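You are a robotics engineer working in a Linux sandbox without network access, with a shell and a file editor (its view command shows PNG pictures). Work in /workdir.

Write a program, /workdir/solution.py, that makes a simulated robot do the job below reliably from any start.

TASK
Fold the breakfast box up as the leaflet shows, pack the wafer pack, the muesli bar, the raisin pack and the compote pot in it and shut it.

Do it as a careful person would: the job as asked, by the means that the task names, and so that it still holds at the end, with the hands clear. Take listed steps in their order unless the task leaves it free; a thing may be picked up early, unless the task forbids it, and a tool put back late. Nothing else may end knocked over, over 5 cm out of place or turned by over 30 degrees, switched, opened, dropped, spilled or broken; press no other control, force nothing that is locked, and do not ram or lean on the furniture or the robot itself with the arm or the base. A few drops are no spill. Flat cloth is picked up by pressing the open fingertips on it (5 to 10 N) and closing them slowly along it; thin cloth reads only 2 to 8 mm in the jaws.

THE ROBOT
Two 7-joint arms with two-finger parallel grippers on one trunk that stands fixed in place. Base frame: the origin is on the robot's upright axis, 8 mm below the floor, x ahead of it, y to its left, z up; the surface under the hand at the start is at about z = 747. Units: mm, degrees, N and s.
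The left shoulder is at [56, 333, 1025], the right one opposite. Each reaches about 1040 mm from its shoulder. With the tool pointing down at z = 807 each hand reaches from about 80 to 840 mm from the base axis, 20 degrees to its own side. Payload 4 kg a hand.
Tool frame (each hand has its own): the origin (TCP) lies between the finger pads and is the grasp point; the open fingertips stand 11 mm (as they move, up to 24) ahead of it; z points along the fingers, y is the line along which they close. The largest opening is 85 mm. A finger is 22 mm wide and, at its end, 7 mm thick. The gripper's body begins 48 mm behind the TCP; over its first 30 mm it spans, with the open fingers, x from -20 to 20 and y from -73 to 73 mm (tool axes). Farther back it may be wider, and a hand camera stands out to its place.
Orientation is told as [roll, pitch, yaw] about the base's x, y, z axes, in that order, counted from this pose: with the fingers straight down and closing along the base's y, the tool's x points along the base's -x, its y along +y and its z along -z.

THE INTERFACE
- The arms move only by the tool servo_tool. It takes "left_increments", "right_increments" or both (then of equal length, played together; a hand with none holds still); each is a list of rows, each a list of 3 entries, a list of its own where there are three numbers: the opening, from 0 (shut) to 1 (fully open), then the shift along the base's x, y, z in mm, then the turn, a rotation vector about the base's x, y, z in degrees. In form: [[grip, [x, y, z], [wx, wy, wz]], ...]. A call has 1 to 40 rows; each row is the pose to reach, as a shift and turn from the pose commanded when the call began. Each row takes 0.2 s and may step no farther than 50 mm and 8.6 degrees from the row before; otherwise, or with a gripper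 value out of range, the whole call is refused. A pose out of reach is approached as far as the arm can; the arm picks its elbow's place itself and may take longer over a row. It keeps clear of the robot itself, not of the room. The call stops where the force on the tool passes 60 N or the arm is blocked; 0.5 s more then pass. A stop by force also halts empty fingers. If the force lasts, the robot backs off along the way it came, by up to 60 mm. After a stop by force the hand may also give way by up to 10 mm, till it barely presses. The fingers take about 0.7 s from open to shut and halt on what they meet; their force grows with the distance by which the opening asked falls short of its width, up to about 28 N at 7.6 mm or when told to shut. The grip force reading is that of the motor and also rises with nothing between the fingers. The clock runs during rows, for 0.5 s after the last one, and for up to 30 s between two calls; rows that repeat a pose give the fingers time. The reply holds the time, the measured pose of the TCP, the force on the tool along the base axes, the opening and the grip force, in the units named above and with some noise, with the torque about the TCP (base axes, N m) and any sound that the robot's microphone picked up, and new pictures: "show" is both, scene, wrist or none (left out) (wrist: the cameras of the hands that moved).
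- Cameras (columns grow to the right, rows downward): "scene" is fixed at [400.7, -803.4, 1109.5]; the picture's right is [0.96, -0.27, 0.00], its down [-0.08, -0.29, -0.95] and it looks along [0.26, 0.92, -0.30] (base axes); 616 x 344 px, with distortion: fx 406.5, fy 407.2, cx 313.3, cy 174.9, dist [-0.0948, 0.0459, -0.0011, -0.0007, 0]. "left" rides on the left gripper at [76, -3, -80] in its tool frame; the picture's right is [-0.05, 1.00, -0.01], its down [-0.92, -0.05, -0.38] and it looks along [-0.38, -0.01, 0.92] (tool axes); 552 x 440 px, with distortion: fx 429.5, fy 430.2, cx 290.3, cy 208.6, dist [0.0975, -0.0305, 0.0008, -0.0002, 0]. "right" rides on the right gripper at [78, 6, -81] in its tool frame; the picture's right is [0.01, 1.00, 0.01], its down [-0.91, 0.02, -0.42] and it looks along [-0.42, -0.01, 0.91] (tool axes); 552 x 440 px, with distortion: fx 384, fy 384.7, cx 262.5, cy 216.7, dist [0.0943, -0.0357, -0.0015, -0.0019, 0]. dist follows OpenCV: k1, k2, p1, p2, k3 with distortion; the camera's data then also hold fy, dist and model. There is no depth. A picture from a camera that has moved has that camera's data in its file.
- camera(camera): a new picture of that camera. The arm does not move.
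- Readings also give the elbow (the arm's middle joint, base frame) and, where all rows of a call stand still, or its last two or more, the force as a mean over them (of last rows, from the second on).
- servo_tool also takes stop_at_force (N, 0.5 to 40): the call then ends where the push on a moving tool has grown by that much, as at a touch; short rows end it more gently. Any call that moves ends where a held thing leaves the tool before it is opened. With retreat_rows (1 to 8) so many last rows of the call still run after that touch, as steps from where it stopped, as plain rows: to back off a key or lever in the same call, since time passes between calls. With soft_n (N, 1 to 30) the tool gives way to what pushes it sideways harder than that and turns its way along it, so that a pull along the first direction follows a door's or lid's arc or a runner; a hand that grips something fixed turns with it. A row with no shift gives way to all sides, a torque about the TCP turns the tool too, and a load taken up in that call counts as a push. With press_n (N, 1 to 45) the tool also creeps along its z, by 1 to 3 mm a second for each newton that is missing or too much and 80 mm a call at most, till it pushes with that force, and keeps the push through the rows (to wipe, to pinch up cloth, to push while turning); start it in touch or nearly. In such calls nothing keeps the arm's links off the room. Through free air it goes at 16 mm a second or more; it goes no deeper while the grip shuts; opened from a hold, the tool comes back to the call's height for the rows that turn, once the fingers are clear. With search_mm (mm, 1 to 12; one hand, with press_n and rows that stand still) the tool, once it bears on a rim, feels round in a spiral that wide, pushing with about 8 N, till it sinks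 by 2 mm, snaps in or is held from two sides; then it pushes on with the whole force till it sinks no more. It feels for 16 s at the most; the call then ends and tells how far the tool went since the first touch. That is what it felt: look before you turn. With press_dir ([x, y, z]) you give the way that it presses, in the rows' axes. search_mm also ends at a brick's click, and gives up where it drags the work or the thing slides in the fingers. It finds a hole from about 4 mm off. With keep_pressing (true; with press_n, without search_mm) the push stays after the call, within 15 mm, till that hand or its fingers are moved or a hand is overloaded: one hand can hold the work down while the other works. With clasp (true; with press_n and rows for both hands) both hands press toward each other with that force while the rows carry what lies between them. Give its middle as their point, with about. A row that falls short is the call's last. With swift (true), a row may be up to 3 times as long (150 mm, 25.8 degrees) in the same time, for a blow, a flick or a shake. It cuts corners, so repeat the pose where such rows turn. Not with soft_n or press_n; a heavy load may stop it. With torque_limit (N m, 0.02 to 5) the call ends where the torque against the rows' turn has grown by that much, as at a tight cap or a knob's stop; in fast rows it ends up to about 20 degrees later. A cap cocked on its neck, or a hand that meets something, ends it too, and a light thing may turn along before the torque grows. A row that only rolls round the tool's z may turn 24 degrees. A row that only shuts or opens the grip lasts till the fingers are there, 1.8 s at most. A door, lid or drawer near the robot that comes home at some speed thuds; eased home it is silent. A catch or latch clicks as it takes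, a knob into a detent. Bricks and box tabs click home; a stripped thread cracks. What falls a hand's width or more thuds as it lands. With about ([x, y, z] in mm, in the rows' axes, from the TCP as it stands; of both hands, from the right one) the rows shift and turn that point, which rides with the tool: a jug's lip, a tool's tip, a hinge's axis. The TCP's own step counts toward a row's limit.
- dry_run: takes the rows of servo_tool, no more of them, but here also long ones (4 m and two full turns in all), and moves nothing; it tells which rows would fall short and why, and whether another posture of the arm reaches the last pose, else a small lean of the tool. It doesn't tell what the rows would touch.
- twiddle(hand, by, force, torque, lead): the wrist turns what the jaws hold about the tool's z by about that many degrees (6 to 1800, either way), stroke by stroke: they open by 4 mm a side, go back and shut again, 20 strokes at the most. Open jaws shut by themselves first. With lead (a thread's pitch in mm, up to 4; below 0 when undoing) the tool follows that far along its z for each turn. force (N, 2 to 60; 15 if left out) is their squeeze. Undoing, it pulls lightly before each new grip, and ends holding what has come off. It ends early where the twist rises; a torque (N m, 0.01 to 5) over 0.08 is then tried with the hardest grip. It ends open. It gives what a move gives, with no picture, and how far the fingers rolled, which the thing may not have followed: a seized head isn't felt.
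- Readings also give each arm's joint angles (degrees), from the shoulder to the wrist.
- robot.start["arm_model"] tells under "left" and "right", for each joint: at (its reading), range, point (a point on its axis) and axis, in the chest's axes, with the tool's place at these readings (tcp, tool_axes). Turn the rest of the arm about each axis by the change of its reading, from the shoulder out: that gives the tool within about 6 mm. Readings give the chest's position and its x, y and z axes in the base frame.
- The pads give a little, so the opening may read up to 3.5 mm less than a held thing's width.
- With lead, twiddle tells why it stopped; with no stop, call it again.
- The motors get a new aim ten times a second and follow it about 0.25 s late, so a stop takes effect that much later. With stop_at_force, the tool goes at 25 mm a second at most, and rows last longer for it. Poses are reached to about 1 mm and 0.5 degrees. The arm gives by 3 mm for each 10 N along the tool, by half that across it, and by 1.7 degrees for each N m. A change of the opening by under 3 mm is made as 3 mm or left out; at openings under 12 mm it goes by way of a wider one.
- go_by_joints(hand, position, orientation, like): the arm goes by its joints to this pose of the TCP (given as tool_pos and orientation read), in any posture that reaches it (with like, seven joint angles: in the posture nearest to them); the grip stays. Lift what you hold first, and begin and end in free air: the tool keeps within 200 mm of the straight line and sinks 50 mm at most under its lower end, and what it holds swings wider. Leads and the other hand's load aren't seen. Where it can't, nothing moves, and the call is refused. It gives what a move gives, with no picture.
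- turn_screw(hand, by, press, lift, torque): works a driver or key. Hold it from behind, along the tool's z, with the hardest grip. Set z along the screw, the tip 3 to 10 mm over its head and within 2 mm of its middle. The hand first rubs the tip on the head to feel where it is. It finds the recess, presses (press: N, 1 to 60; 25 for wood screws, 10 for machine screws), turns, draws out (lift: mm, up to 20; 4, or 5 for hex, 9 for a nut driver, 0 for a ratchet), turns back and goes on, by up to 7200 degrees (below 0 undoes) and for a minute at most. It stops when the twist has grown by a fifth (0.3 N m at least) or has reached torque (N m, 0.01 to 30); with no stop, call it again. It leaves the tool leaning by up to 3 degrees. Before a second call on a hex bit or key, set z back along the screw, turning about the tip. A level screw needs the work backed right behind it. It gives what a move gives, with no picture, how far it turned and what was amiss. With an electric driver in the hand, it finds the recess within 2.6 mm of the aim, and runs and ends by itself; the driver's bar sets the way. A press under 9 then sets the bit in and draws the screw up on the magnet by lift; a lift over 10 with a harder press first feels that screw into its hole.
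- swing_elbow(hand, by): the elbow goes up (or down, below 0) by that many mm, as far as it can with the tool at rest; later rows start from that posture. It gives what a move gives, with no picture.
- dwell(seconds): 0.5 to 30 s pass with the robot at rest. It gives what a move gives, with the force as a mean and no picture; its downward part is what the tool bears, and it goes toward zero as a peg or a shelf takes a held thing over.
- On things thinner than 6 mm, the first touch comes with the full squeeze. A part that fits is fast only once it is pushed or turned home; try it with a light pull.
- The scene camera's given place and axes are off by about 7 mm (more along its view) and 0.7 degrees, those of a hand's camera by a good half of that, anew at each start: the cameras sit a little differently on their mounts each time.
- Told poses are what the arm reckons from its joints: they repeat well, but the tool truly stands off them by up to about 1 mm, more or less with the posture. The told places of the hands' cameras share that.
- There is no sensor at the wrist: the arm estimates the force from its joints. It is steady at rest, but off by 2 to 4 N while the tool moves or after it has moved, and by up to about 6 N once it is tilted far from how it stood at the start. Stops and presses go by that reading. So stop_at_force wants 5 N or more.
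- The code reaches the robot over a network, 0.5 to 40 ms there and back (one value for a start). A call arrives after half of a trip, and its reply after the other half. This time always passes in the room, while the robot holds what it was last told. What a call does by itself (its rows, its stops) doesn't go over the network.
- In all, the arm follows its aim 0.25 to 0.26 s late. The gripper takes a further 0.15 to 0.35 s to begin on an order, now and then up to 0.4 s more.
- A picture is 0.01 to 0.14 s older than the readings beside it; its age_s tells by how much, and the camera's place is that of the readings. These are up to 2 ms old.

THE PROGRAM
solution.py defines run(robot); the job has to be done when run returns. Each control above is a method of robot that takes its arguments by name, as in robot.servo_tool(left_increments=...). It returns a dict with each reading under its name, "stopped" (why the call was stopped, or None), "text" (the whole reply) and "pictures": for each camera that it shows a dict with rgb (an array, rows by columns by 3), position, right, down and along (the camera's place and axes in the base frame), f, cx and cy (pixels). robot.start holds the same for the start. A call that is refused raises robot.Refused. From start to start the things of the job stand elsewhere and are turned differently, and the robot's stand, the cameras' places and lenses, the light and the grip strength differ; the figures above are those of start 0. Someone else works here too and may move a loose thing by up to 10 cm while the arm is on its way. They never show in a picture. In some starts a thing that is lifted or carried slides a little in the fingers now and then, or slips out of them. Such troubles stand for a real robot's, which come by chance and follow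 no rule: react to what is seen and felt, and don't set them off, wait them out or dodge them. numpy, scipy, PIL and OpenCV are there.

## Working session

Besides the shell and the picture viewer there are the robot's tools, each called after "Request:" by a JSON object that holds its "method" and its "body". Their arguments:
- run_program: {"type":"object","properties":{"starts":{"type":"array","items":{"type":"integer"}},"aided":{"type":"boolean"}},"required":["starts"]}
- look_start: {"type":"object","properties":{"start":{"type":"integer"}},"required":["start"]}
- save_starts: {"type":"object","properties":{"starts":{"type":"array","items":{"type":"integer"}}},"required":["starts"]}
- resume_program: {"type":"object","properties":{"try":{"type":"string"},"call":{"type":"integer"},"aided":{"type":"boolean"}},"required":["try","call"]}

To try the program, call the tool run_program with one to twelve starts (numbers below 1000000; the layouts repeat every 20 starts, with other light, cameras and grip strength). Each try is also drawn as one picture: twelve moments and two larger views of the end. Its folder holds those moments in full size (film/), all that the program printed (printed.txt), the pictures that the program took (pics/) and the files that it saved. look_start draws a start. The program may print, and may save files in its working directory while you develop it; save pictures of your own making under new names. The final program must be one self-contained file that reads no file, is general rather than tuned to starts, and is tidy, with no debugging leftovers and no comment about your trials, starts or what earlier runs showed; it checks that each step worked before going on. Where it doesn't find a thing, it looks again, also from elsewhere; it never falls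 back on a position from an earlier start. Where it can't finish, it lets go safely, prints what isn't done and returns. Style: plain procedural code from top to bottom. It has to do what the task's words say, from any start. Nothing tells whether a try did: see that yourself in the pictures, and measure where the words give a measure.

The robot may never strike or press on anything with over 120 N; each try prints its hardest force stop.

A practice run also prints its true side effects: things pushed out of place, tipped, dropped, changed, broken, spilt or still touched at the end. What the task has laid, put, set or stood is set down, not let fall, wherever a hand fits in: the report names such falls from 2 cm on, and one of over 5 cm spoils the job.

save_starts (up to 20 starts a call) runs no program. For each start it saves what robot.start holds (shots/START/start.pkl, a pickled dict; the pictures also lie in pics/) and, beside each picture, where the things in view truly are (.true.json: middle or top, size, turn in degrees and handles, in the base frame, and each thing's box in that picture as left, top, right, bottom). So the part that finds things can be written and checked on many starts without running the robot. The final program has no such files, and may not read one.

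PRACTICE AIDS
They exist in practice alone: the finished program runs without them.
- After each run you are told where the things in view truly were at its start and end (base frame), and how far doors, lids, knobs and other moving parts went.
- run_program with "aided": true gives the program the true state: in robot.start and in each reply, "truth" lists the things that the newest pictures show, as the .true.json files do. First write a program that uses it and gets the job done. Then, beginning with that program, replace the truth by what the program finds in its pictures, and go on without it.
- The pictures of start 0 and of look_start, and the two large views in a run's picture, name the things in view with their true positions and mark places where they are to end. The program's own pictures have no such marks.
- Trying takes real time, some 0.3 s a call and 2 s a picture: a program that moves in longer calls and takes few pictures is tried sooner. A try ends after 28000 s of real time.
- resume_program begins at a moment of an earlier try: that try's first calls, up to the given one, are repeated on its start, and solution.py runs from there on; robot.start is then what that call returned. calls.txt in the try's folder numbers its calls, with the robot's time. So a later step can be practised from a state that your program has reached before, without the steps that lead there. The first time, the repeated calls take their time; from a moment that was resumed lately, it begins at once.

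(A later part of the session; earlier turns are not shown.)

```bash
cd /workdir; cat > tmp/parts.py <<'E'
import json,pickle,numpy as np,collections
P=collections.defaultdict(list)
for i in range(20):
    T={}
    for c in ('scene','left','right'):
        for t in json.load(open(f'shots/{i}/pics/000_{c}.true.json'))['things']: T[t['name']]=t
    b=T['breakfast box']; a=np.radians(b['yaw']); R=np.array([[np.cos(a),-np.sin(a),0],[np.sin(a),np.cos(a),0],[0,0,1]])
    c=np.array(b['centre'])
    for n,t in T.items():
        if n.startswith('breakfast box '):
            d={}
            for k in ('centre','pivot','top'):
                if k in t: d[k]=R.T@(np.array(t[k])-c)
            if 'handles' in t: d['h']=R.T@(np.array(t['handles'][0])-c)
            if 'axis' in t: d['axis']=R.T@np.array(t['axis']); d['so']=np.array(t['shut_open'])
            P[n].append(d)
        elif n not in('wafer pack','muesli bar','raisin pack','compote pot','breakfast box'): print(i,t)
for n,L in P.items():
    print(n,len(L),{k:(np.round(np.mean([d[k] for d in L if k in d],0),1).tolist(),round(float(np.max(np.std([d[k] for d in L if k in d],0))),1)) for k in L[0]})
E
python3 tmp/parts.py
cat > solution.py <<'E'
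import numpy as np
from scipy.spatial.transform import Rotation as Rot
def run(robot):
    r=robot.start
    print(robot.go_by_joints(hand='right',position=[720,20,980],orientation=[0,-35,0])['text'])
    r=robot.camera(camera='right')
    print(r['pictures']['right']['position'],r['pictures']['right']['along'])
    robot.go_by_joints(hand='right',position=[780,80,920],orientation=[0,-35,0])
    r=robot.camera(camera='right')
    robot.go_by_joints(hand='right',position=[500,-30,1100],orientation=[0,15,0])
    r=robot.camera(camera='right')
    robot.go_by_joints(hand='right',position=[570,200,1000],orientation=[0,20,0])
    r=robot.camera(camera='right')
    robot.go_by_joints(hand='right',position=[500,-50,1000],orientation=[0,20,0])
    r=robot.camera(camera='right')
E
```

```text
breakfast box inside 20 {'top': ([0.1, 1.6, 1.4], 0.5)}
breakfast box lid 18 {'centre': ([0.3, 221.2, 0.0], 1.2), 'pivot': ([0.1, 139.6, 0.0], 0.9), 'axis': ([1.0, -0.0, 0.0], 0.0), 'so': ([90.0, 0.0], 0.0)}
breakfast box right lid wing 16 {'centre': ([112.9, 224.6, 0.0], 1.3), 'pivot': ([92.3, 221.4, 0.0], 1.3), 'h': ([129.3, 237.0, 0.0], 1.5), 'axis': ([-0.0, -1.0, 0.0], 0.0), 'so': ([90.0, 0.0], 0.0)}
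breakfast box lid flap 18 {'centre': ([0.1, 324.8, 0.0], 1.8), 'pivot': ([-0.0, 302.6, 0.0], 1.8), 'h': ([-0.0, 339.6, 0.0], 1.9), 'axis': ([1.0, 0.0, 0.0], 0.0), 'so': ([90.0, 0.0], 0.0)}
breakfast box back wall 20 {'centre': ([0.0, 113.1, 0.0], 0.7), 'pivot': ([0.1, 86.6, 0.0], 0.6), 'axis': ([1.0, -0.0, 0.0], 0.0), 'so': ([90.0, 0.0], 0.0)}
breakfast box left lid wing 12 {'centre': ([-112.6, 224.5, 0.0], 1.2), 'pivot': ([-91.9, 221.3, 0.0], 1.1), 'h': ([-128.9, 237.1, 0.0], 1.2), 'axis': ([-0.0, 1.0, 0.0], 0.0), 'so': ([90.0, 0.0], 0.0)}
breakfast box right back ear 14 {'centre': ([123.2, 112.5, 0.0], 0.9), 'pivot': ([123.9, 83.2, 0.0], 0.7), 'h': ([119.0, 135.2, 0.0], 0.9), 'axis': ([1.0, 0.0, 0.0], 0.0), 'so': ([90.0, 0.0], 0.0)}
breakfast box left back ear 12 {'centre': ([-122.9, 112.6, 0.0], 0.8), 'pivot': ([-123.7, 83.3, 0.0], 0.6), 'h': ([-112.3, 135.2, 0.0], 0.8), 'axis': ([1.0, -0.0, 0.0], 0.0), 'so': ([90.0, 0.0], 0.0)}
breakfast box right side 12 {'centre': ([123.2, -0.0, 0.0], 0.8), 'pivot': ([96.5, -0.2, 0.0], 0.6), 'axis': ([0.0, -1.0, 0.0], 0.0), 'so': ([90.0, 0.0], 0.0)}
breakfast box left side 7 {'centre': ([-123.0, -0.2, 0.0], 0.7), 'pivot': ([-96.7, -0.2, 0.0], 0.5), 'axis': ([-0.0, 1.0, 0.0], 0.0), 'so': ([90.0, 0.0], 0.0)}
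breakfast box front wall 17 {'centre': ([-0.1, -113.3, 0.0], 0.8), 'pivot': ([-0.0, -86.7, 0.0], 0.5), 'axis': ([-1.0, 0.0, 0.0], 0.0), 'so': ([90.0, 0.0], 0.0)}
breakfast box inner wall 15 {'centre': ([0.1, -172.5, 0.0], 0.9), 'pivot': ([-0.1, -146.4, 0.0], 0.8), 'h': ([0.1, -190.6, 0.0], 1.3), 'axis': ([-1.0, 0.0, 0.0], 0.0), 'so': ([90.0, 0.0], 0.0)}
breakfast box right front ear 14 {'centre': ([123.0, -112.4, 0.0], 0.8), 'pivot': ([123.9, -83.2, 0.0], 0.8), 'h': ([118.9, -135.1, 0.0], 0.8), 'axis': ([-1.0, -0.0, 0.0], 0.0), 'so': ([90.0, 0.0], 0.0)}
breakfast box wall top 16 {'centre': ([0.1, -143.2, 0.0], 1.0), 'pivot': ([0.1, -139.6, 0.0], 0.9), 'axis': ([-1.0, 0.0, 0.0], 0.0), 'so': ([90.0, 0.0], 0.0)}
breakfast box left front ear 9 {'centre': ([-123.1, -112.4, 0.0], 0.8), 'pivot': ([-123.6, -83.1, 0.0], 0.9), 'h': ([-112.6, -135.2, 0.0], 0.8), 'axis': ([-1.0, 0.0, 0.0], 0.0), 'so': ([90.0, 0.0], 0.0)}
```

Request:
{"method": "run_program", "body": {"starts": [0], "aided": true}}

```text
start 0: the program crashed; ended at 8 s after 7 calls; force stops 0; side effects: none; picture: runs/002_start0/film.png
truly, at the start (base frame, mm): breakfast box middle [575.0, 158.0, 749.0], turned 160.0 degrees; wafer pack middle [576.0, 552.0, 759.0], turned 95.0 degrees; breakfast box inside top [575.0, 156.0, 750.0], turned 160.0 degrees; muesli bar middle [598.0, -304.0, 756.0], turned -143.0 degrees; raisin pack middle [443.0, 451.0, 757.0], turned -25.0 degrees; compote pot middle [802.0, -235.0, 760.0], turned 172.0 degrees; breakfast box lid middle [499.0, -50.0, 749.0], turned to 0.0 degrees (shut 90.0, open 0.0); breakfast box right lid wing middle [392.0, -15.0, 749.0], turned to 0.0 degrees (shut 90.0, open 0.0); breakfast box lid flap middle [464.0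, -147.0, 749.0], turned to 0.0 degrees (shut 90.0, open 0.0); breakfast box back wall middle [536.0, 51.0, 749.0], turned to -0.0 degrees (shut 90.0, open 0.0); breakfast box left lid wing middle [604.0, -92.0, 749.0], turned to 0.0 degrees (shut 90.0, open 0.0); breakfast box right back ear middle [421.0, 94.0, 749.0], turned to 0.0 degrees (shut 90.0, open 0.0); breakfast box left back ear middle [652.0, 10.0, 749.0], turned to 0.0 degrees (shut 90.0, open 0.0); breakfast box right side middle [459.0, 200.0, 749.0], turned to 0.0 degrees (shut 90.0, open 0.0); breakfast box left side middle [691.0, 115.0, 749.0], turned to 0.0 degrees (shut 90.0, open 0.0); breakfast box front wall middle [614.0, 264.0, 749.0], turned to -0.0 degrees (shut 90.0, open 0.0)
truly, at the end (base frame, mm): breakfast box middle [575.0, 158.0, 749.0], turned 160.0 degrees; wafer pack middle [576.0, 552.0, 759.0], turned 95.0 degrees; breakfast box inside top [575.0, 156.0, 750.0], turned 160.0 degrees; muesli bar middle [598.0, -304.0, 756.0], turned -143.0 degrees; raisin pack middle [443.0, 451.0, 757.0], turned -25.0 degrees; compote pot middle [802.0, -235.0, 760.0], turned 172.0 degrees; breakfast box lid middle [499.0, -50.0, 749.0], turned to 0.0 degrees (shut 90.0, open 0.0); breakfast box back wall middle [536.0, 51.0, 749.0], turned to -0.0 degrees (shut 90.0, open 0.0); breakfast box right lid wing middle [392.0, -15.0, 749.0], turned to 0.0 degrees (shut 90.0, open 0.0); breakfast box left lid wing middle [604.0, -92.0, 749.0], turned to 0.0 degrees (shut 90.0, open 0.0); breakfast box lid flap middle [464.0, -147.0, 749.0], turned to 0.0 degrees (shut 90.0, open 0.0); breakfast box right back ear middle [421.0, 94.0, 749.0], turned to 0.0 degrees (shut 90.0, open 0.0); breakfast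 box left back ear middle [652.0, 10.0, 749.0], turned to 0.0 degrees (shut 90.0, open 0.0); breakfast box right side middle [459.0, 200.0, 749.0], turned to 0.0 degrees (shut 90.0, open 0.0); breakfast box left side middle [691.0, 115.0, 749.0], turned to 0.0 degrees (shut 90.0, open 0.0)
truly, parts that move: breakfast box lid turns from 90 (shut) to 0 (open) degrees: 0 at the start, 0 to 0 on the way, 0 at the end; breakfast box right lid wing turns from 90 (shut) to 0 (open) degrees: 0 at the start, 0 to 0 on the way, 0 at the end; breakfast box lid flap turns from 90 (shut) to 0 (open) degrees: 0 at the start, 0 to 0 on the way, 0 at the end; breakfast box back wall turns from 90 (shut) to 0 (open) degrees: -0 at the start, -0 to -0 on the way, -0 at the end; breakfast box left lid wing turns from 90 (shut) to 0 (open) degrees: 0 at the start, 0 to 0 on the way, 0 at the end; breakfast box right back ear turns from 90 (shut) to 0 (open) degrees: 0 at the start, 0 to 0 on the way, 0 at the end; breakfast box left back ear turns from 90 (shut) to 0 (open) degrees: 0 at the start, 0 to 0 on the way, 0 at the end; breakfast box right side turns from 90 (shut) to 0 (open) degrees: 0 at the start, 0 to 0 on the way, 0 at the end
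time: 2.1
left_tool_pos: [320.9, 715.3, 1030.4]
left_orientation: [0.0, -0.1, 0.0]
left_contact_force: [0.3, 0.5, -1.1]
left_ft_torque: [-0.06, 0.08, 0.01]
left_opening: 85.2
left_grip_force: 0.1
left_joint angles: [-54.0, 22.2, 3.2, 81.5, -1.3, 76.3, -122.8]
left_elbow: [149.1, 462.0, 1413.8]
right_tool_pos: [719.6, 20.6, 980.3]
right_orientation: [-0.3, -34.9, 0.1]
right_contact_force: [-1.3, 0.3, 2.3]
right_ft_torque: [0.14, -0.03, -0.08]
right_opening: 85.2
right_grip_force: 0.1
right_joint angles: [36.0, 44.7, 0.1, 61.9, 27.3, 47.5, 130.1]
right_elbow: [303.4, -160.0, 1324.1]
chest position: [0.1, -0.0, 1024.8]
chest axes: [[1.0, 0.0, 0.0], [0.0, 1.0, 0.0], [0.0, 0.0, 1.0]]
[ 608.9   27.2 1001.2] [ 0.8622 -0.0119 -0.5065]
Traceback (most recent call last):
  File "solution.py", line 12, in run
    robot.go_by_joints(hand='right',position=[570,200,1000],orientation=[0,20,0])
    ~~~~~~~~~~~~~~~~~~^^^^^^^^^^^^^^^^^^^^^^^^^^^^^^^^^^^^^^^^^^^^^^^^^^^^^^^^^^^
Refused: it found no way there; nothing moved
```

```bash
cd /workdir; python3 -c "
import cv2,numpy as np
a=[cv2.resize(cv2.imread(f'runs/002_start0/pics/{n}_right.png'),None,fx=1.8,fy=1.8,interpolation=cv2.INTER_CUBIC) for n in ('002','004')]
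cv2.imwrite('tmp/a.png',np.hstack(a))
"
```

```text
(no output)
```

View /workdir/tmp/a.png

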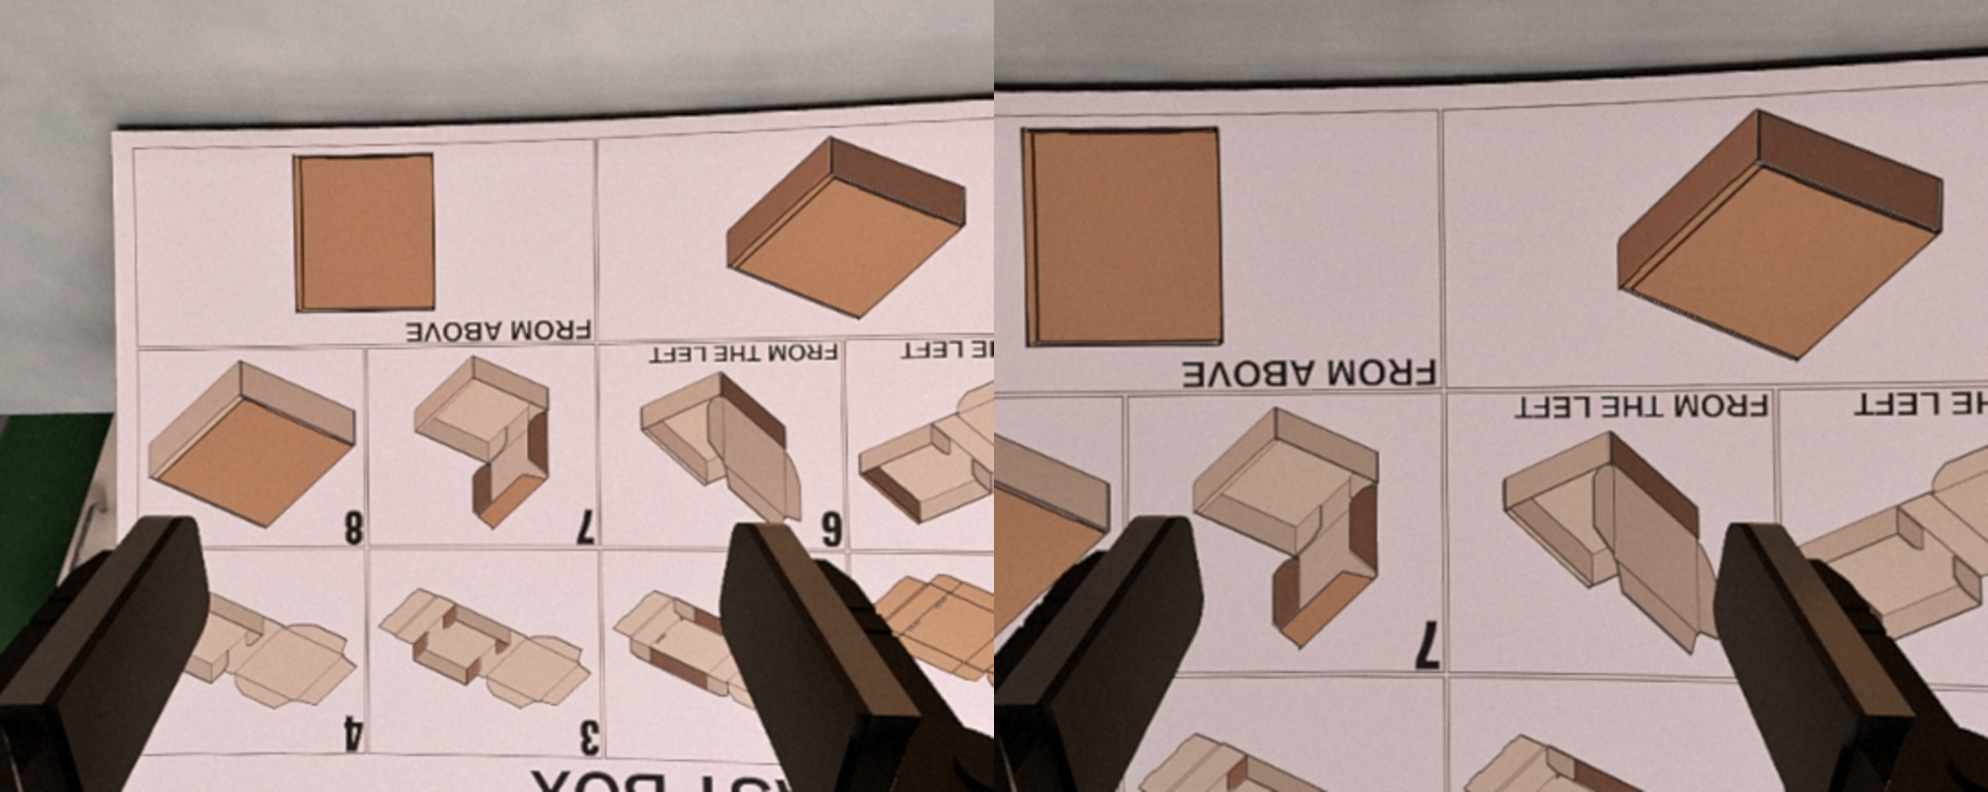

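View /workdir/runs/002_start0/pics/007_right.png

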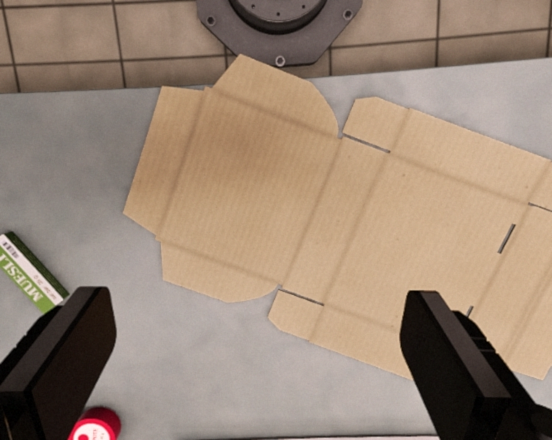

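```bash
cd /workdir; cat > solution.py <<'E'
import numpy as np
from scipy.spatial.transform import Rotation as Rot
def run(robot):
    def go(p,o,h='right'):
        try:
            robot.go_by_joints(hand=h,position=p,orientation=o)
            r=robot.camera(camera=h)
            print(p,o,r[h+'_joint angles'])
        except robot.Refused as e: print(p,o,e)
    go([780,90,1010],[0,-35,0])
    go([800,150,1010],[0,-35,0])
    go([800,20,1010],[0,-35,0])
    go([790,150,940],[0,-35,0])
    go([600,100,980],[0,20,0])
    go([500,-50,900],[0,20,0])
    go([500,50,850],[0,20,0])
    go([600,300,950],[0,20,0],'left')
    go([620,300,850],[0,20,0],'left')
E
```

```text
(no output)
```

Request:
{"method": "run_program", "body": {"starts": [0]}}

```text
start 0: the program crashed; ended at 4 s after 2 calls; force stops 0; side effects: none; picture: runs/003_start0/film.png
truly, at the start (base frame, mm): breakfast box middle [575.0, 158.0, 749.0], turned 160.0 degrees; wafer pack middle [576.0, 552.0, 759.0], turned 95.0 degrees; breakfast box inside top [575.0, 156.0, 750.0], turned 160.0 degrees; muesli bar middle [598.0, -304.0, 756.0], turned -143.0 degrees; raisin pack middle [443.0, 451.0, 757.0], turned -25.0 degrees; compote pot middle [802.0, -235.0, 760.0], turned 172.0 degrees; breakfast box lid middle [499.0, -50.0, 749.0], turned to 0.0 degrees (shut 90.0, open 0.0); breakfast box right lid wing middle [392.0, -15.0, 749.0], turned to 0.0 degrees (shut 90.0, open 0.0); breakfast box lid flap middle [464.0, -147.0, 749.0], turned to 0.0 degrees (shut 90.0, open 0.0); breakfast box back wall middle [536.0, 51.0, 749.0], turned to -0.0 degrees (shut 90.0, open 0.0); breakfast box left lid wing middle [604.0, -92.0, 749.0], turned to 0.0 degrees (shut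 90.0, open 0.0); breakfast box right back ear middle [421.0, 94.0, 749.0], turned to 0.0 degrees (shut 90.0, open 0.0); breakfast box left back ear middle [652.0, 10.0, 749.0], turned to 0.0 degrees (shut 90.0, open 0.0); breakfast box right side middle [459.0, 200.0, 749.0], turned to 0.0 degrees (shut 90.0, open 0.0); breakfast box left side middle [691.0, 115.0, 749.0], turned to 0.0 degrees (shut 90.0, open 0.0); breakfast box front wall middle [614.0, 264.0, 749.0], turned to -0.0 degrees (shut 90.0, open 0.0)
truly, at the end (base frame, mm): breakfast box middle [575.0, 158.0, 749.0], turned 160.0 degrees; wafer pack middle [576.0, 552.0, 759.0], turned 95.0 degrees; breakfast box inside top [575.0, 156.0, 750.0], turned 160.0 degrees; muesli bar middle [598.0, -304.0, 756.0], turned -143.0 degrees; raisin pack middle [443.0, 451.0, 757.0], turned -25.0 degrees; compote pot middle [802.0, -235.0, 760.0], turned 172.0 degrees; breakfast box leaflet middle [910.0, 75.0, 880.0], turned -87.0 degrees; breakfast box left side middle [691.0, 115.0, 749.0], turned to 0.0 degrees (shut 90.0, open 0.0); breakfast box left front ear middle [729.0, 221.0, 749.0], turned to -0.0 degrees (shut 90.0, open 0.0); breakfast box left back ear middle [652.0, 10.0, 749.0], turned to 0.0 degrees (shut 90.0, open 0.0); breakfast box front wall middle [614.0, 264.0, 749.0], turned to -0.0 degrees (shut 90.0, open 0.0); breakfast box back wall middle [536.0, 51.0, 749.0], turned to -0.0 degrees (shut 90.0, open 0.0); breakfast box left lid wing middle [604.0, -92.0, 749.0], turned to 0.0 degrees (shut 90.0, open 0.0); breakfast box wall top middle [624.0, 292.0, 749.0], turned to -0.0 degrees (shut 90.0, open 0.0); breakfast box inner wall middle [634.0, 320.0, 749.0], turned to -0.0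 degrees (shut 90.0, open 0.0); breakfast box lid middle [499.0, -50.0, 749.0], turned to 0.0 degrees (shut 90.0, open 0.0)
truly, parts that move: breakfast box lid turns from 90 (shut) to 0 (open) degrees: 0 at the start, 0 to 0 on the way, 0 at the end; breakfast box right lid wing turns from 90 (shut) to 0 (open) degrees: 0 at the start, 0 to 0 on the way, 0 at the end; breakfast box lid flap turns from 90 (shut) to 0 (open) degrees: 0 at the start, 0 to 0 on the way, 0 at the end; breakfast box back wall turns from 90 (shut) to 0 (open) degrees: -0 at the start, -0 to -0 on the way, -0 at the end; breakfast box left lid wing turns from 90 (shut) to 0 (open) degrees: 0 at the start, 0 to 0 on the way, 0 at the end; breakfast box right back ear turns from 90 (shut) to 0 (open) degrees: 0 at the start, 0 to 0 on the way, 0 at the end; breakfast box left back ear turns from 90 (shut) to 0 (open) degrees: 0 at the start, 0 to 0 on the way, 0 at the end; breakfast box right side turns from 90 (shut) to 0 (open) degrees: 0 at the start, 0 to 0 on the way, 0 at the end
Traceback (most recent call last):
  File "solution.py", line 10, in run
    go([780,90,1010],[0,-35,0])
    ~~^^^^^^^^^^^^^^^^^^^^^^^^^
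  File "solution.py", line 8, in go
    print(p,o,r[h+'_joint angles'])
              ~^^^^^^^^^^^^^^^^^^^
KeyError: 'right_joint angles'
```

```bash
cd /workdir; sed -i "s/robot.go_by_joints(hand=h,position=p,orientation=o)/r=robot.go_by_joints(hand=h,position=p,orientation=o)/; s/r=robot.camera(camera=h)/c=robot.camera(camera=h)/; s/print(p,o,r\[h+'_joint angles'\])/print(p,o,r[h+'_joint angles'],list(c))/" solution.py
```

```text
(no output)
```

Request:
{"method": "run_program", "body": {"starts": [0], "aided": true}}

```text
start 0: the program ran to its end; ended at 14 s after 15 calls; force stops 0; side effects: none; picture: runs/004_start0/film.png
truly, at the start (base frame, mm): breakfast box middle [575.0, 158.0, 749.0], turned 160.0 degrees; wafer pack middle [576.0, 552.0, 759.0], turned 95.0 degrees; breakfast box inside top [575.0, 156.0, 750.0], turned 160.0 degrees; muesli bar middle [598.0, -304.0, 756.0], turned -143.0 degrees; raisin pack middle [443.0, 451.0, 757.0], turned -25.0 degrees; compote pot middle [802.0, -235.0, 760.0], turned 172.0 degrees; breakfast box lid middle [499.0, -50.0, 749.0], turned to 0.0 degrees (shut 90.0, open 0.0); breakfast box right lid wing middle [392.0, -15.0, 749.0], turned to 0.0 degrees (shut 90.0, open 0.0); breakfast box lid flap middle [464.0, -147.0, 749.0], turned to 0.0 degrees (shut 90.0, open 0.0); breakfast box back wall middle [536.0, 51.0, 749.0], turned to -0.0 degrees (shut 90.0, open 0.0); breakfast box left lid wing middle [604.0, -92.0, 749.0], turned to 0.0 degrees (shut 90.0, open 0.0); breakfast box right back ear middle [421.0, 94.0, 749.0], turned to 0.0 degrees (shut 90.0, open 0.0); breakfast box left back ear middle [652.0, 10.0, 749.0], turned to 0.0 degrees (shut 90.0, open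 0.0); breakfast box right side middle [459.0, 200.0, 749.0], turned to 0.0 degrees (shut 90.0, open 0.0); breakfast box left side middle [691.0, 115.0, 749.0], turned to 0.0 degrees (shut 90.0, open 0.0); breakfast box front wall middle [614.0, 264.0, 749.0], turned to -0.0 degrees (shut 90.0, open 0.0)
truly, at the end (base frame, mm): breakfast box middle [575.0, 158.0, 749.0], turned 160.0 degrees; breakfast box inside top [575.0, 156.0, 750.0], turned 160.0 degrees; muesli bar middle [598.0, -304.0, 756.0], turned -143.0 degrees; raisin pack middle [443.0, 451.0, 757.0], turned -25.0 degrees; compote pot middle [802.0, -235.0, 760.0], turned 172.0 degrees; breakfast box wall top middle [624.0, 292.0, 749.0], turned to -0.0 degrees (shut 90.0, open 0.0); breakfast box inner wall middle [634.0, 320.0, 749.0], turned to -0.0 degrees (shut 90.0, open 0.0); breakfast box front wall middle [614.0, 264.0, 749.0], turned to -0.0 degrees (shut 90.0, open 0.0); breakfast box back wall middle [536.0, 51.0, 749.0], turned to -0.0 degrees (shut 90.0, open 0.0); breakfast box right back ear middle [421.0, 94.0, 749.0], turned to 0.0 degrees (shut 90.0, open 0.0); breakfast box lid middle [499.0, -50.0, 749.0], turned to 0.0 degrees (shut 90.0, open 0.0); breakfast box right front ear middle [498.0, 306.0, 749.0], turned to -0.0 degrees (shut 90.0, open 0.0); breakfast box right lid wing middle [392.0, -15.0, 749.0], turned to 0.0 degrees (shut 90.0, open 0.0); breakfast box left front ear middle [729.0, 221.0, 749.0], turned to -0.0 degrees (shut 90.0, open 0.0); breakfast box right side middle [459.0, 200.0, 749.0], turned to 0.0 degrees (shut 90.0, open 0.0); breakfast box left back ear middle [652.0, 10.0, 749.0], turned to 0.0 degrees (shut 90.0, open 0.0)
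truly, parts that move: breakfast box lid turns from 90 (shut) to 0 (open) degrees: 0 at the start, 0 to 0 on the way, 0 at the end; breakfast box right lid wing turns from 90 (shut) to 0 (open) degrees: 0 at the start, 0 to 0 on the way, 0 at the end; breakfast box lid flap turns from 90 (shut) to 0 (open) degrees: 0 at the start, 0 to 0 on the way, 0 at the end; breakfast box back wall turns from 90 (shut) to 0 (open) degrees: -0 at the start, -0 to -0 on the way, -0 at the end; breakfast box left lid wing turns from 90 (shut) to 0 (open) degrees: 0 at the start, 0 to 0 on the way, 0 at the end; breakfast box right back ear turns from 90 (shut) to 0 (open) degrees: 0 at the start, 0 to 0 on the way, 0 at the end; breakfast box left back ear turns from 90 (shut) to 0 (open) degrees: 0 at the start, 0 to 0 on the way, 0 at the end; breakfast box right side turns from 90 (shut) to 0 (open) degrees: 0 at the start, 0 to 0 on the way, 0 at the end
[780, 90, 1010] [0, -35, 0] [37.3, 63.8, -2.1, 16.5, 23.5, 72.3, 140.7] ['stopped', 'text', 'taken', 'truth', 'pictures']
[800, 150, 1010] [0, -35, 0] it found no way there; nothing moved
[800, 20, 1010] [0, -35, 0] [29.1, 56.5, -11.0, 33.2, 31.1, 62.8, 139.6] ['stopped', 'text', 'taken', 'truth', 'pictures']
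[790, 150, 940] [0, -35, 0] it found no way there; nothing moved
[600, 100, 980] [0, 20, 0] it found no way there; nothing moved
[500, -50, 900] [0, 20, 0] [11.3, 54.7, -38.3, 59.9, 17.6, 89.1, 136.7] ['stopped', 'text', 'taken', 'truth', 'pictures']
[500, 50, 850] [0, 20, 0] [26.4, 62.8, -25.4, 46.1, 9.0, 89.4, 136.6] ['stopped', 'text', 'taken', 'truth', 'pictures']
[600, 300, 950] [0, 20, 0] [17.4, 56.3, 45.3, 45.8, -31.3, 107.5, -166.1] ['stopped', 'text', 'taken', 'truth', 'pictures']
[620, 300, 850] [0, 20, 0] [18.7, 66.2, 51.7, 47.5, -40.5, 100.9, -162.9] ['stopped', 'text', 'taken', 'truth', 'pictures']
```

```bash
cd /workdir; ls runs/004_start0/pics/*.png; python3 -c "
import cv2,numpy as np,glob
f=sorted(glob.glob('runs/004_start0/pics/*.png'))[3:]
a=[cv2.resize(cv2.imread(n),None,fx=1.6,fy=1.6,interpolation=cv2.INTER_CUBIC) for n in f]
cv2.imwrite('tmp/a.png',np.hstack([x[::-1,::-1] for x in a[:2]]))
a=[cv2.resize(cv2.imread(n),None,fx=1.25,fy=1.25,interpolation=cv2.INTER_CUBIC) for n in f]
cv2.imwrite('tmp/b.png',np.vstack([np.hstack(a[2:4]),np.hstack(a[4:6])]))
"
```

```text
runs/004_start0/pics/000_left.png
runs/004_start0/pics/000_right.png
runs/004_start0/pics/000_scene.png
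runs/004_start0/pics/002_right.png
runs/004_start0/pics/006_right.png
runs/004_start0/pics/010_right.png
runs/004_start0/pics/012_right.png
runs/004_start0/pics/015_left.png
runs/004_start0/pics/017_left.png
```

View /workdir/tmp/a.png

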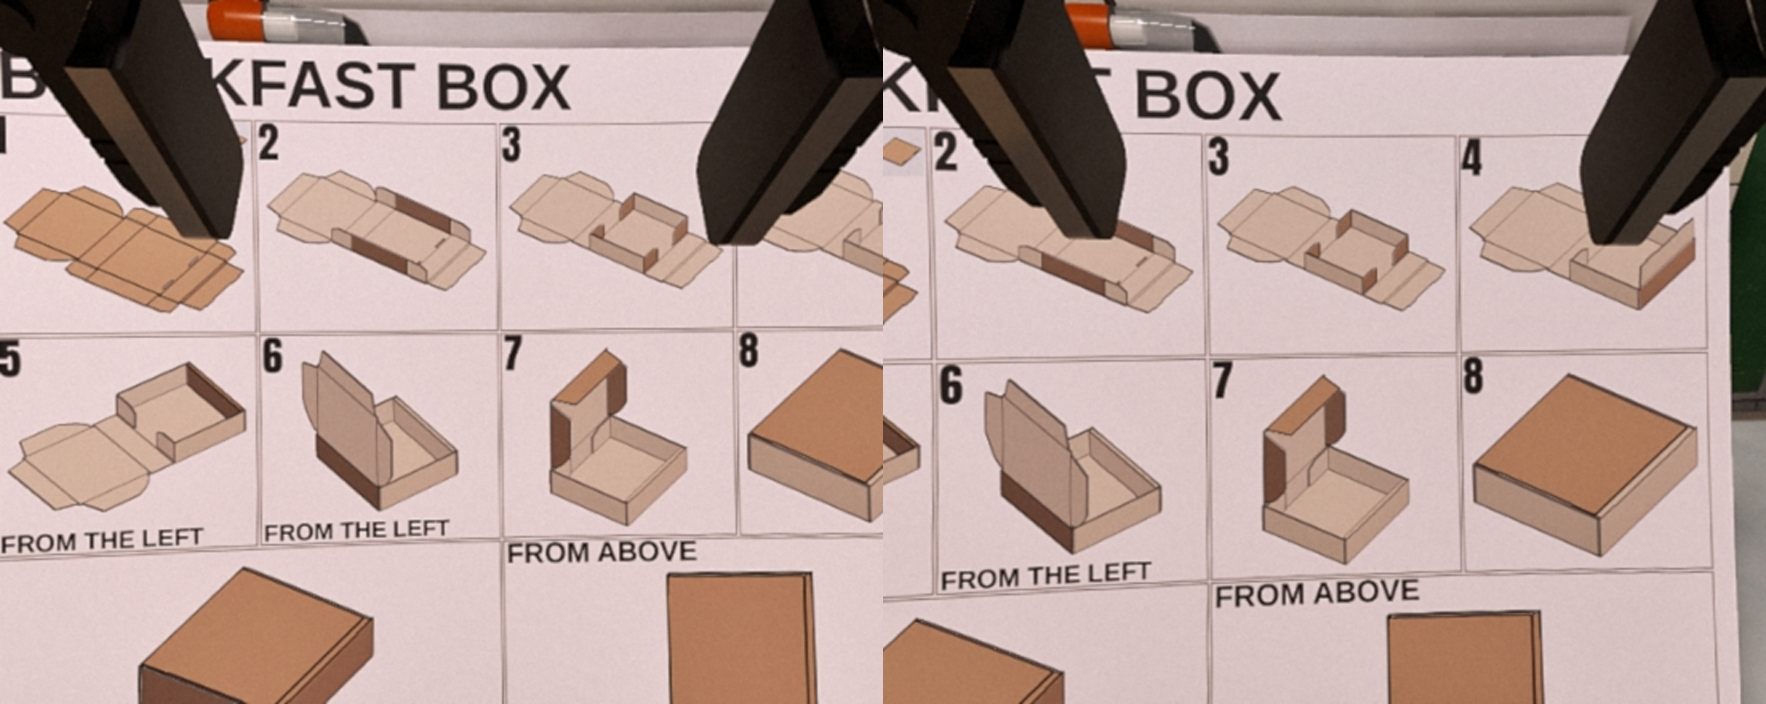

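View /workdir/tmp/b.png

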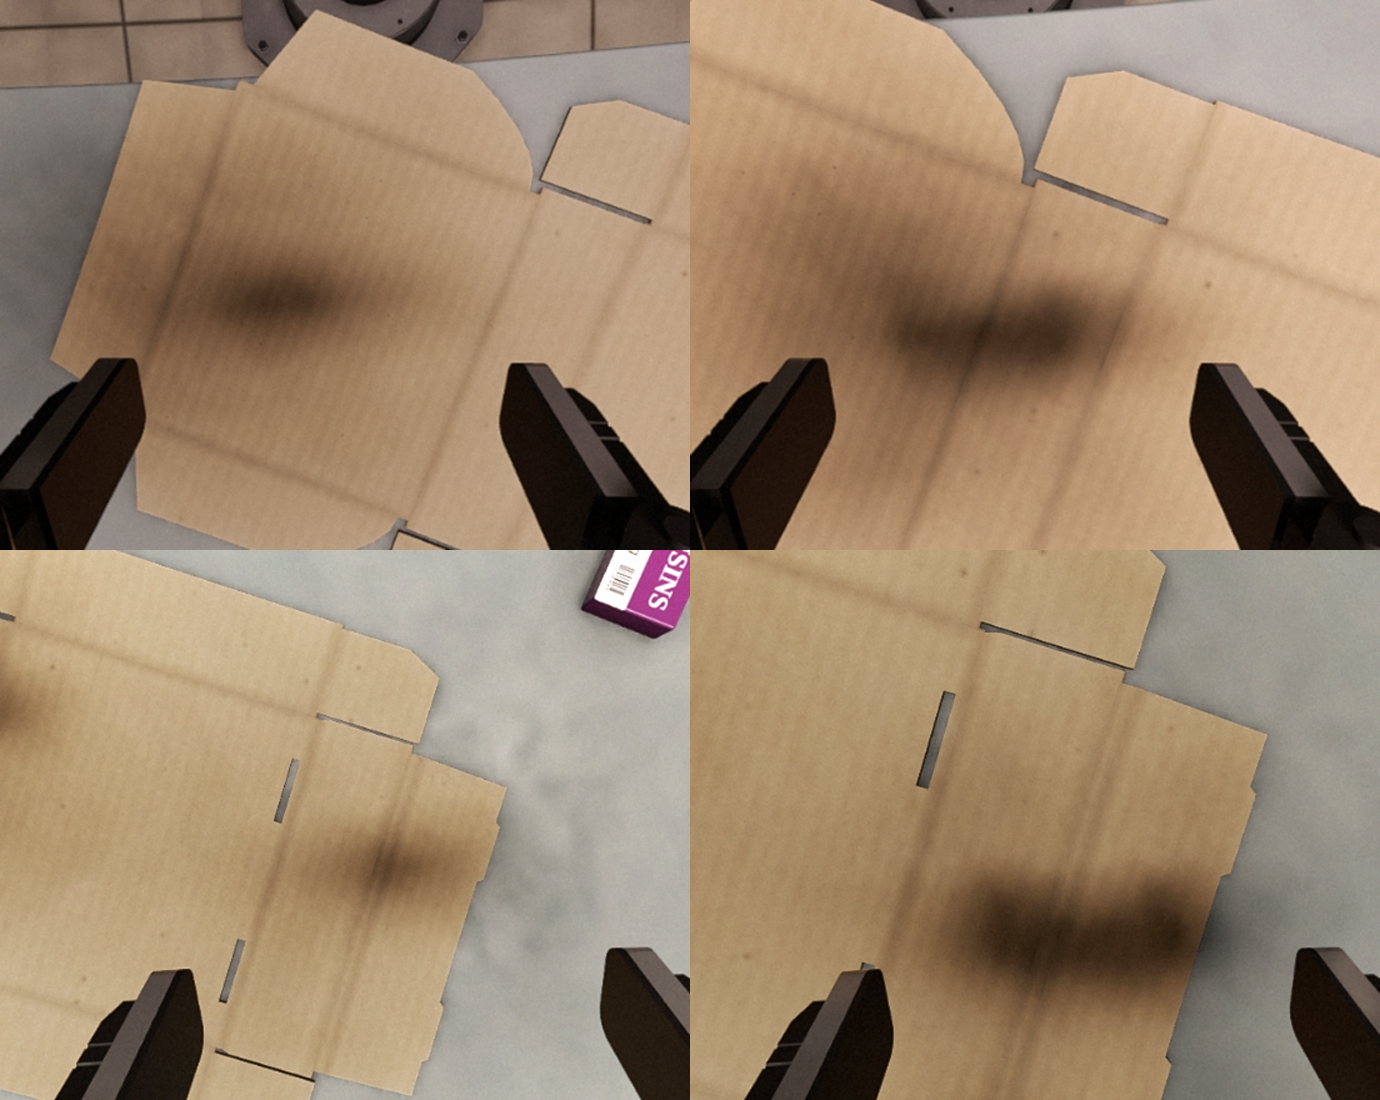

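```bash
cd /workdir; mkdir -p dev; cat > dev/core.py <<'E'
import numpy as np
import cv2
from scipy.spatial.transform import Rotation as Rot, Slerp

HANDS = ("left", "right")
DOWN = np.diag([-1.0, 1.0, -1.0])
S = {}


def unit(v):
    v = np.asarray(v, float)
    return v / np.linalg.norm(v)


def rot(axis, degrees):
    return Rot.from_rotvec(unit(axis) * np.radians(degrees)).as_matrix()


def told_pose(reply, hand):
    axes = Rot.from_euler("xyz", reply[hand + "_orientation"], degrees=True).as_matrix() @ DOWN
    return np.array(reply[hand + "_tool_pos"], float), axes


def begin(robot):
    S.update(robot=robot, last=robot.start, cmd={})
    for h in HANDS:
        S["cmd"][h] = (*told_pose(robot.start, h), min(85.0, robot.start[h + "_opening"]))


def resync(hand):
    S["cmd"][hand] = (*told_pose(S["last"], hand), S["cmd"][hand][2])


def between(a, b, t):
    turn = Rot.from_matrix(b[1] @ a[1].T).as_rotvec()
    return a[0] + (b[0] - a[0]) * t, Rot.from_rotvec(turn * t).as_matrix() @ a[1], a[2] + (b[2] - a[2]) * t


def move(paths, step=30.0, turn=7.0, hold=0, **options):
    """paths: hand -> list of (tcp, axes, opening mm); lists of equal length are played together."""
    paths = {h: (p if isinstance(p, list) else [p]) for h, p in paths.items()}
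    rows = {h: [] for h in paths}
    at = {h: S["cmd"][h] for h in paths}
    for k in range(max(len(p) for p in paths.values())):
        to = {h: p[min(k, len(p) - 1)] for h, p in paths.items()}
        n = 1
        for h in paths:
            angle = np.degrees(Rot.from_matrix(to[h][1] @ at[h][1].T).magnitude())
            n = max(n, int(np.ceil(np.linalg.norm(to[h][0] - at[h][0]) / step - 1e-6)), int(np.ceil(angle / turn - 1e-6)))
        for h in paths:
            rows[h] += [between(at[h], to[h], (i + 1) / n) for i in range(n)]
        at = to
    for h in paths:
        rows[h] += [rows[h][-1]] * hold
    total = len(rows[next(iter(rows))])
    for first in range(0, total, 40):
        call = {}
        for h in paths:
            p0, r0, _ = S["cmd"][h]
            call[h + "_increments"] = [
                [float(np.clip(g / 85.0, 0, 1)), (p - p0).tolist(), np.degrees(Rot.from_matrix(r @ r0.T).as_rotvec()).tolist()]
                for p, r, g in rows[h][first:first + 40]]
        reply = S["last"] = S["robot"].servo_tool(**call, **options)
        for h in paths:
            S["cmd"][h] = rows[h][first:first + 40][-1]
        if reply["stopped"]:
            for h in paths:
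                resync(h)
            break
    return reply


def jump(hand, pose, like=None):
    angles = Rot.from_matrix(pose[1] @ DOWN).as_euler("xyz", degrees=True)
    extra = {} if like is None else {"like": [float(a) for a in like]}
    S["last"] = S["robot"].go_by_joints(hand=hand, position=[float(x) for x in pose[0]], orientation=angles.tolist(), **extra)
    S["cmd"][hand] = (np.array(pose[0], float), pose[1], S["cmd"][hand][2])
    return S["last"]


def tool_axes(z, x):
    z = unit(z)
    x = unit(np.asarray(x, float) - z * np.dot(x, z))
    return np.column_stack([x, np.cross(z, x), z])


def tip_reach(opening):
    """How far the fingertips stand ahead of the TCP."""
    return 11.0 - 44.0 + np.sqrt(57.5 ** 2 - (37.0 - (85.0 - opening) / 2) ** 2)


def project(pic, points):
    axes = np.array([pic["right"], pic["down"], pic["along"]], float)
    c = (np.asarray(points, float) - np.asarray(pic["position"], float)) @ axes.T
    depth = np.maximum(c[..., 2], 1e-3)
    x, y = c[..., 0] / depth, c[..., 1] / depth
    k1, k2, p1, p2, k3 = pic.get("dist", np.zeros(5))
    r2 = np.minimum(x * x + y * y, 1.3)
    radial = 1 + r2 * (k1 + r2 * (k2 + r2 * k3))
    u = x * radial + 2 * p1 * x * y + p2 * (r2 + 2 * x * x)
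    v = y * radial + p1 * (r2 + 2 * y * y) + 2 * p2 * x * y
    return np.stack([pic["f"] * u + pic["cx"], pic.get("fy", pic["f"]) * v + pic["cy"]], -1)
E
cat > dev/off.py <<'E'
import json,glob,pickle,sys,numpy as np,cv2
sys.path.insert(0,'/workdir/dev')
def loadpic(p):
    d=json.load(open(p[:-4]+'.json')); d={k:(np.array(v,float) if isinstance(v,list) else v) for k,v in d.items()}
    d['rgb']=cv2.imread(p)[:,:,::-1].copy(); return d
def truth(i):
    T={}
    for c in ('scene','left','right'):
        for t in json.load(open(f'/workdir/shots/{i%20}/pics/000_{c}.true.json'))['things']: T[t['name']]=t
    return T
def lastrun(): return sorted(glob.glob('/workdir/runs/*'),key=lambda s:(int(s.split('/')[-1].split('_')[0])))[-1]
def sheet(ims,out,cols=3,w=600):
    ims=[cv2.resize(i,(w,int(w*i.shape[0]/i.shape[1])),interpolation=cv2.INTER_CUBIC if w>i.shape[1] else cv2.INTER_AREA) for i in ims]
    rows=[]
    for k in range(0,len(ims),cols):
        r=ims[k:k+cols]; h=max(i.shape[0] for i in r)
        r=[np.pad(i,((0,h-i.shape[0]),(0,0),(0,0))) for i in r]+[np.zeros((h,w,3),np.uint8)]*(cols-len(r))
        rows.append(np.hstack(r))
    cv2.imwrite(out,np.vstack(rows))
E
cat > dev/sh.py <<'E'
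import sys,argparse
from off import *
a=argparse.ArgumentParser(); a.add_argument('-r'); a.add_argument('-c',type=int,default=3); a.add_argument('-w',type=int,default=552); a.add_argument('-s',default='3:'); a.add_argument('-k',default=''); a.add_argument('-f',action='store_true'); a.add_argument('-crop')
a=a.parse_args()
r=glob.glob(f'/workdir/runs/{a.r}*')[0] if a.r else lastrun()
f=sorted(glob.glob(r+('/film/*.png' if a.f else f'/pics/*{a.k}.png')))
f=eval(f'f[{a.s}]') if ':' in a.s else [f[int(i)] for i in a.s.split(',')]
ims=[]
for n in f:
    im=cv2.imread(n)
    if a.crop and 'scene' in n:
        x0,y0,x1,y1=map(int,a.crop.split(',')); im=cv2.resize(im[y0:y1,x0:x1],(a.w,int(a.w*(y1-y0)/(x1-x0))),interpolation=cv2.INTER_CUBIC)
    cv2.putText(im,n.split('/')[-1][:-4],(4,16),0,0.55,(0,255,255),1); ims.append(im)
sheet(ims,'/workdir/tmp/a.png',a.c,a.w); print(r,len(f))
E
cat > dev/e1.py <<'E'
def run(robot):
    begin(robot)
    jump('right',(np.array([450,-50,900.]),DOWN))
    # left camera looks along -y
    Rl=rot([1,0,0],-68)@rot([0,0,1],90)@DOWN
    Rl=tool_axes([0,-np.cos(np.radians(22)),np.sin(np.radians(22))*-1],[0,0,-1])
    jump('left',(np.array([450,120,1000.]),Rl))
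    robot.camera(camera='left')
    move({'right':(np.array([450,-50,900.]),rot([0,0,1],90)@DOWN,85)})
    robot.camera(camera='left')
    for g in (40,0):
        move({'right':(np.array([450,-50,900.]),rot([0,0,1],90)@DOWN,g)},hold=3)
        robot.camera(camera='left')
    print(S['last']['text'])
E
cat dev/core.py dev/e1.py > solution.py
cat > tmp/ortho.py <<'E'
import sys; sys.path.insert(0,'dev')
from off import *; from core import *
T=truth(0); b=T['breakfast box']; R=rot([0,0,1],b['yaw']); c=np.array(b['centre'])+[0,0,1.4]
k=2.5
xs=np.arange(-170,170,1/k); ys=np.arange(-220,370,1/k)
G=np.stack([*np.meshgrid(xs,ys,indexing='ij'),np.zeros((len(xs),len(ys)))],-1)@R.T+c
out=np.zeros((len(xs),len(ys),3),np.uint8)
for f,lo,hi in (('runs/002_start0/pics/007_right.png',-220,370),('runs/004_start0/pics/010_right.png',70,370),('runs/004_start0/pics/015_left.png',-220,20)):
    p=loadpic(f); uv=project(p,G).astype(np.float32)
    im=cv2.remap(p['rgb'][:,:,::-1],uv[...,0],uv[...,1],cv2.INTER_CUBIC)
    m=(im.max(-1)>50)&(ys[None]>lo)&(ys[None]<hi); out[m]=im[m]
for x in range(-150,151,50): cv2.line(out,(0,int((x+170)*k)),(out.shape[1],int((x+170)*k)),(255,0,0),1); cv2.putText(out,str(x),(2,int((x+170)*k)-2),0,0.5,(255,255,255))
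for y in range(-200,351,50): cv2.line(out,(int((y+220)*k),0),(int((y+220)*k),out.shape[0]),(255,0,0),1); cv2.putText(out,str(y),(int((y+220)*k)+2,14),0,0.5,(255,255,255))
cv2.imwrite('tmp/b.png',out)
E
python3 tmp/ortho.py
```

```text
(no output)
```

Request:
{"method": "run_program", "body": {"starts": [1], "aided": true}}

```text
start 1: the program ran to its end; ended at 19 s after 9 calls; force stops 0; side effects: none; picture: runs/005_start1/film.png
truly, at the start (base frame, mm): breakfast box middle [554.0, 64.0, 745.0], turned 177.0 degrees; wafer pack middle [447.0, 438.0, 755.0], turned 170.0 degrees; breakfast box inside top [554.0, 62.0, 746.0], turned 177.0 degrees; muesli bar middle [472.0, 310.0, 753.0], turned 39.0 degrees; raisin pack middle [430.0, -298.0, 753.0], turned 115.0 degrees; compote pot middle [550.0, -362.0, 755.0], turned -54.0 degrees; breakfast box lid middle [544.0, -157.0, 745.0], turned to 0.0 degrees (shut 90.0, open 0.0); breakfast box lid flap middle [540.0, -260.0, 745.0], turned to 0.0 degrees (shut 90.0, open 0.0); breakfast box right lid wing middle [432.0, -156.0, 745.0], turned to 0.0 degrees (shut 90.0, open 0.0); breakfast box left lid wing middle [657.0, -165.0, 745.0], turned to 0.0 degrees (shut 90.0, open 0.0); breakfast box back wall middle [549.0, -49.0, 745.0], turned to -0.0 degrees (shut 90.0, open 0.0); breakfast box right back ear middle [426.0, -43.0, 745.0], turned to 0.0 degrees (shut 90.0, open 0.0); breakfast box inner wall middle [562.0, 236.0, 745.0], turned to -0.0 degrees (shut 90.0, open 0.0); breakfast box right front ear middle [436.0, 182.0, 745.0], turned to -0.0 degrees (shut 90.0, open 0.0); breakfast box wall top middle [560.0, 207.0, 745.0], turned to -0.0 degrees (shut 90.0, open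 0.0); breakfast box front wall middle [559.0, 177.0, 745.0], turned to -0.0 degrees (shut 90.0, open 0.0)
truly, at the end (base frame, mm): breakfast box middle [554.0, 64.0, 745.0], turned 177.0 degrees; breakfast box inside top [554.0, 62.0, 746.0], turned 177.0 degrees; raisin pack middle [430.0, -298.0, 753.0], turned 115.0 degrees; compote pot middle [550.0, -362.0, 755.0], turned -54.0 degrees; breakfast box right back ear middle [426.0, -43.0, 745.0], turned to 0.0 degrees (shut 90.0, open 0.0); breakfast box back wall middle [549.0, -49.0, 745.0], turned to -0.0 degrees (shut 90.0, open 0.0); breakfast box right lid wing middle [432.0, -156.0, 745.0], turned to 0.0 degrees (shut 90.0, open 0.0); breakfast box right side middle [431.0, 69.0, 745.0], turned to 0.0 degrees (shut 90.0, open 0.0); breakfast box lid middle [544.0, -157.0, 745.0], turned to 0.0 degrees (shut 90.0, open 0.0); breakfast box right front ear middle [436.0, 182.0, 745.0], turned to -0.0 degrees (shut 90.0, open 0.0); breakfast box left back ear middle [672.0, -54.0, 745.0], turned to 0.0 degrees (shut 90.0, open 0.0); breakfast box lid flap middle [540.0, -260.0, 745.0], turned to 0.0 degrees (shut 90.0, open 0.0); breakfast box left lid wing middle [657.0, -165.0, 745.0], turned to 0.0 degrees (shut 90.0, open 0.0); breakfast box front wall middle [559.0, 177.0, 745.0], turned to -0.0 degrees (shut 90.0, open 0.0); breakfast box wall top middle [560.0, 207.0, 745.0], turned to -0.0 degrees (shut 90.0, open 0.0); breakfast box left side middle [677.0, 59.0, 745.0], turned to 0.0 degrees (shut 90.0, open 0.0)
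truly, parts that move: breakfast box lid turns from 90 (shut) to 0 (open) degrees: 0 at the start, 0 to 0 on the way, 0 at the end; breakfast box lid flap turns from 90 (shut) to 0 (open) degrees: 0 at the start, 0 to 0 on the way, 0 at the end; breakfast box right lid wing turns from 90 (shut) to 0 (open) degrees: 0 at the start, 0 to 0 on the way, 0 at the end; breakfast box left lid wing turns from 90 (shut) to 0 (open) degrees: 0 at the start, 0 to 0 on the way, 0 at the end; breakfast box back wall turns from 90 (shut) to 0 (open) degrees: -0 at the start, -0 to -0 on the way, -0 at the end; breakfast box right back ear turns from 90 (shut) to 0 (open) degrees: 0 at the start, 0 to 0 on the way, 0 at the end; breakfast box inner wall turns from 90 (shut) to 0 (open) degrees: -0 at the start, -0 to -0 on the way, -0 at the end; breakfast box right front ear turns from 90 (shut) to 0 (open) degrees: -0 at the start, -0 to -0 on the way, -0 at the end
time: 19.1
left_tool_pos: [450.3, 120.1, 999.4]
left_orientation: [-0.2, -68.2, -89.9]
left_contact_force: [-2.4, -2.2, -1.9]
left_mean force: [-2.49, -2.18, -1.9]
left_ft_torque: [0.05, -0.22, 0.17]
left_opening: 85.2
left_grip_force: 0.0
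left_joint angles: [-12.1, 32.8, -1.1, 114.3, -68.3, 77.3, -33.3]
left_elbow: [281.9, 382.9, 1377.9]
right_tool_pos: [450.3, -50.4, 900.0]
right_orientation: [0.1, 0.1, 89.8]
right_contact_force: [-2.0, 0.5, 0.0]
right_mean force: [-2.07, 0.54, -0.02]
right_ft_torque: [-0.21, -0.15, 0.07]
right_opening: 0.0
right_grip_force: 15.4
right_joint angles: [0.3, 81.1, -110.4, 90.8, 80.1, 110.2, 175.4]
right_elbow: [474.9, -341.9, 1095.9]
right joints allow a turn about the tool's z of: [360.0, 0.0]
chest position: [-0.1, 0.0, 1024.8]
chest axes: [[1.0, 0.0, 0.0], [0.0, 1.0, 0.0], [0.0, 0.0, 1.0]]
```

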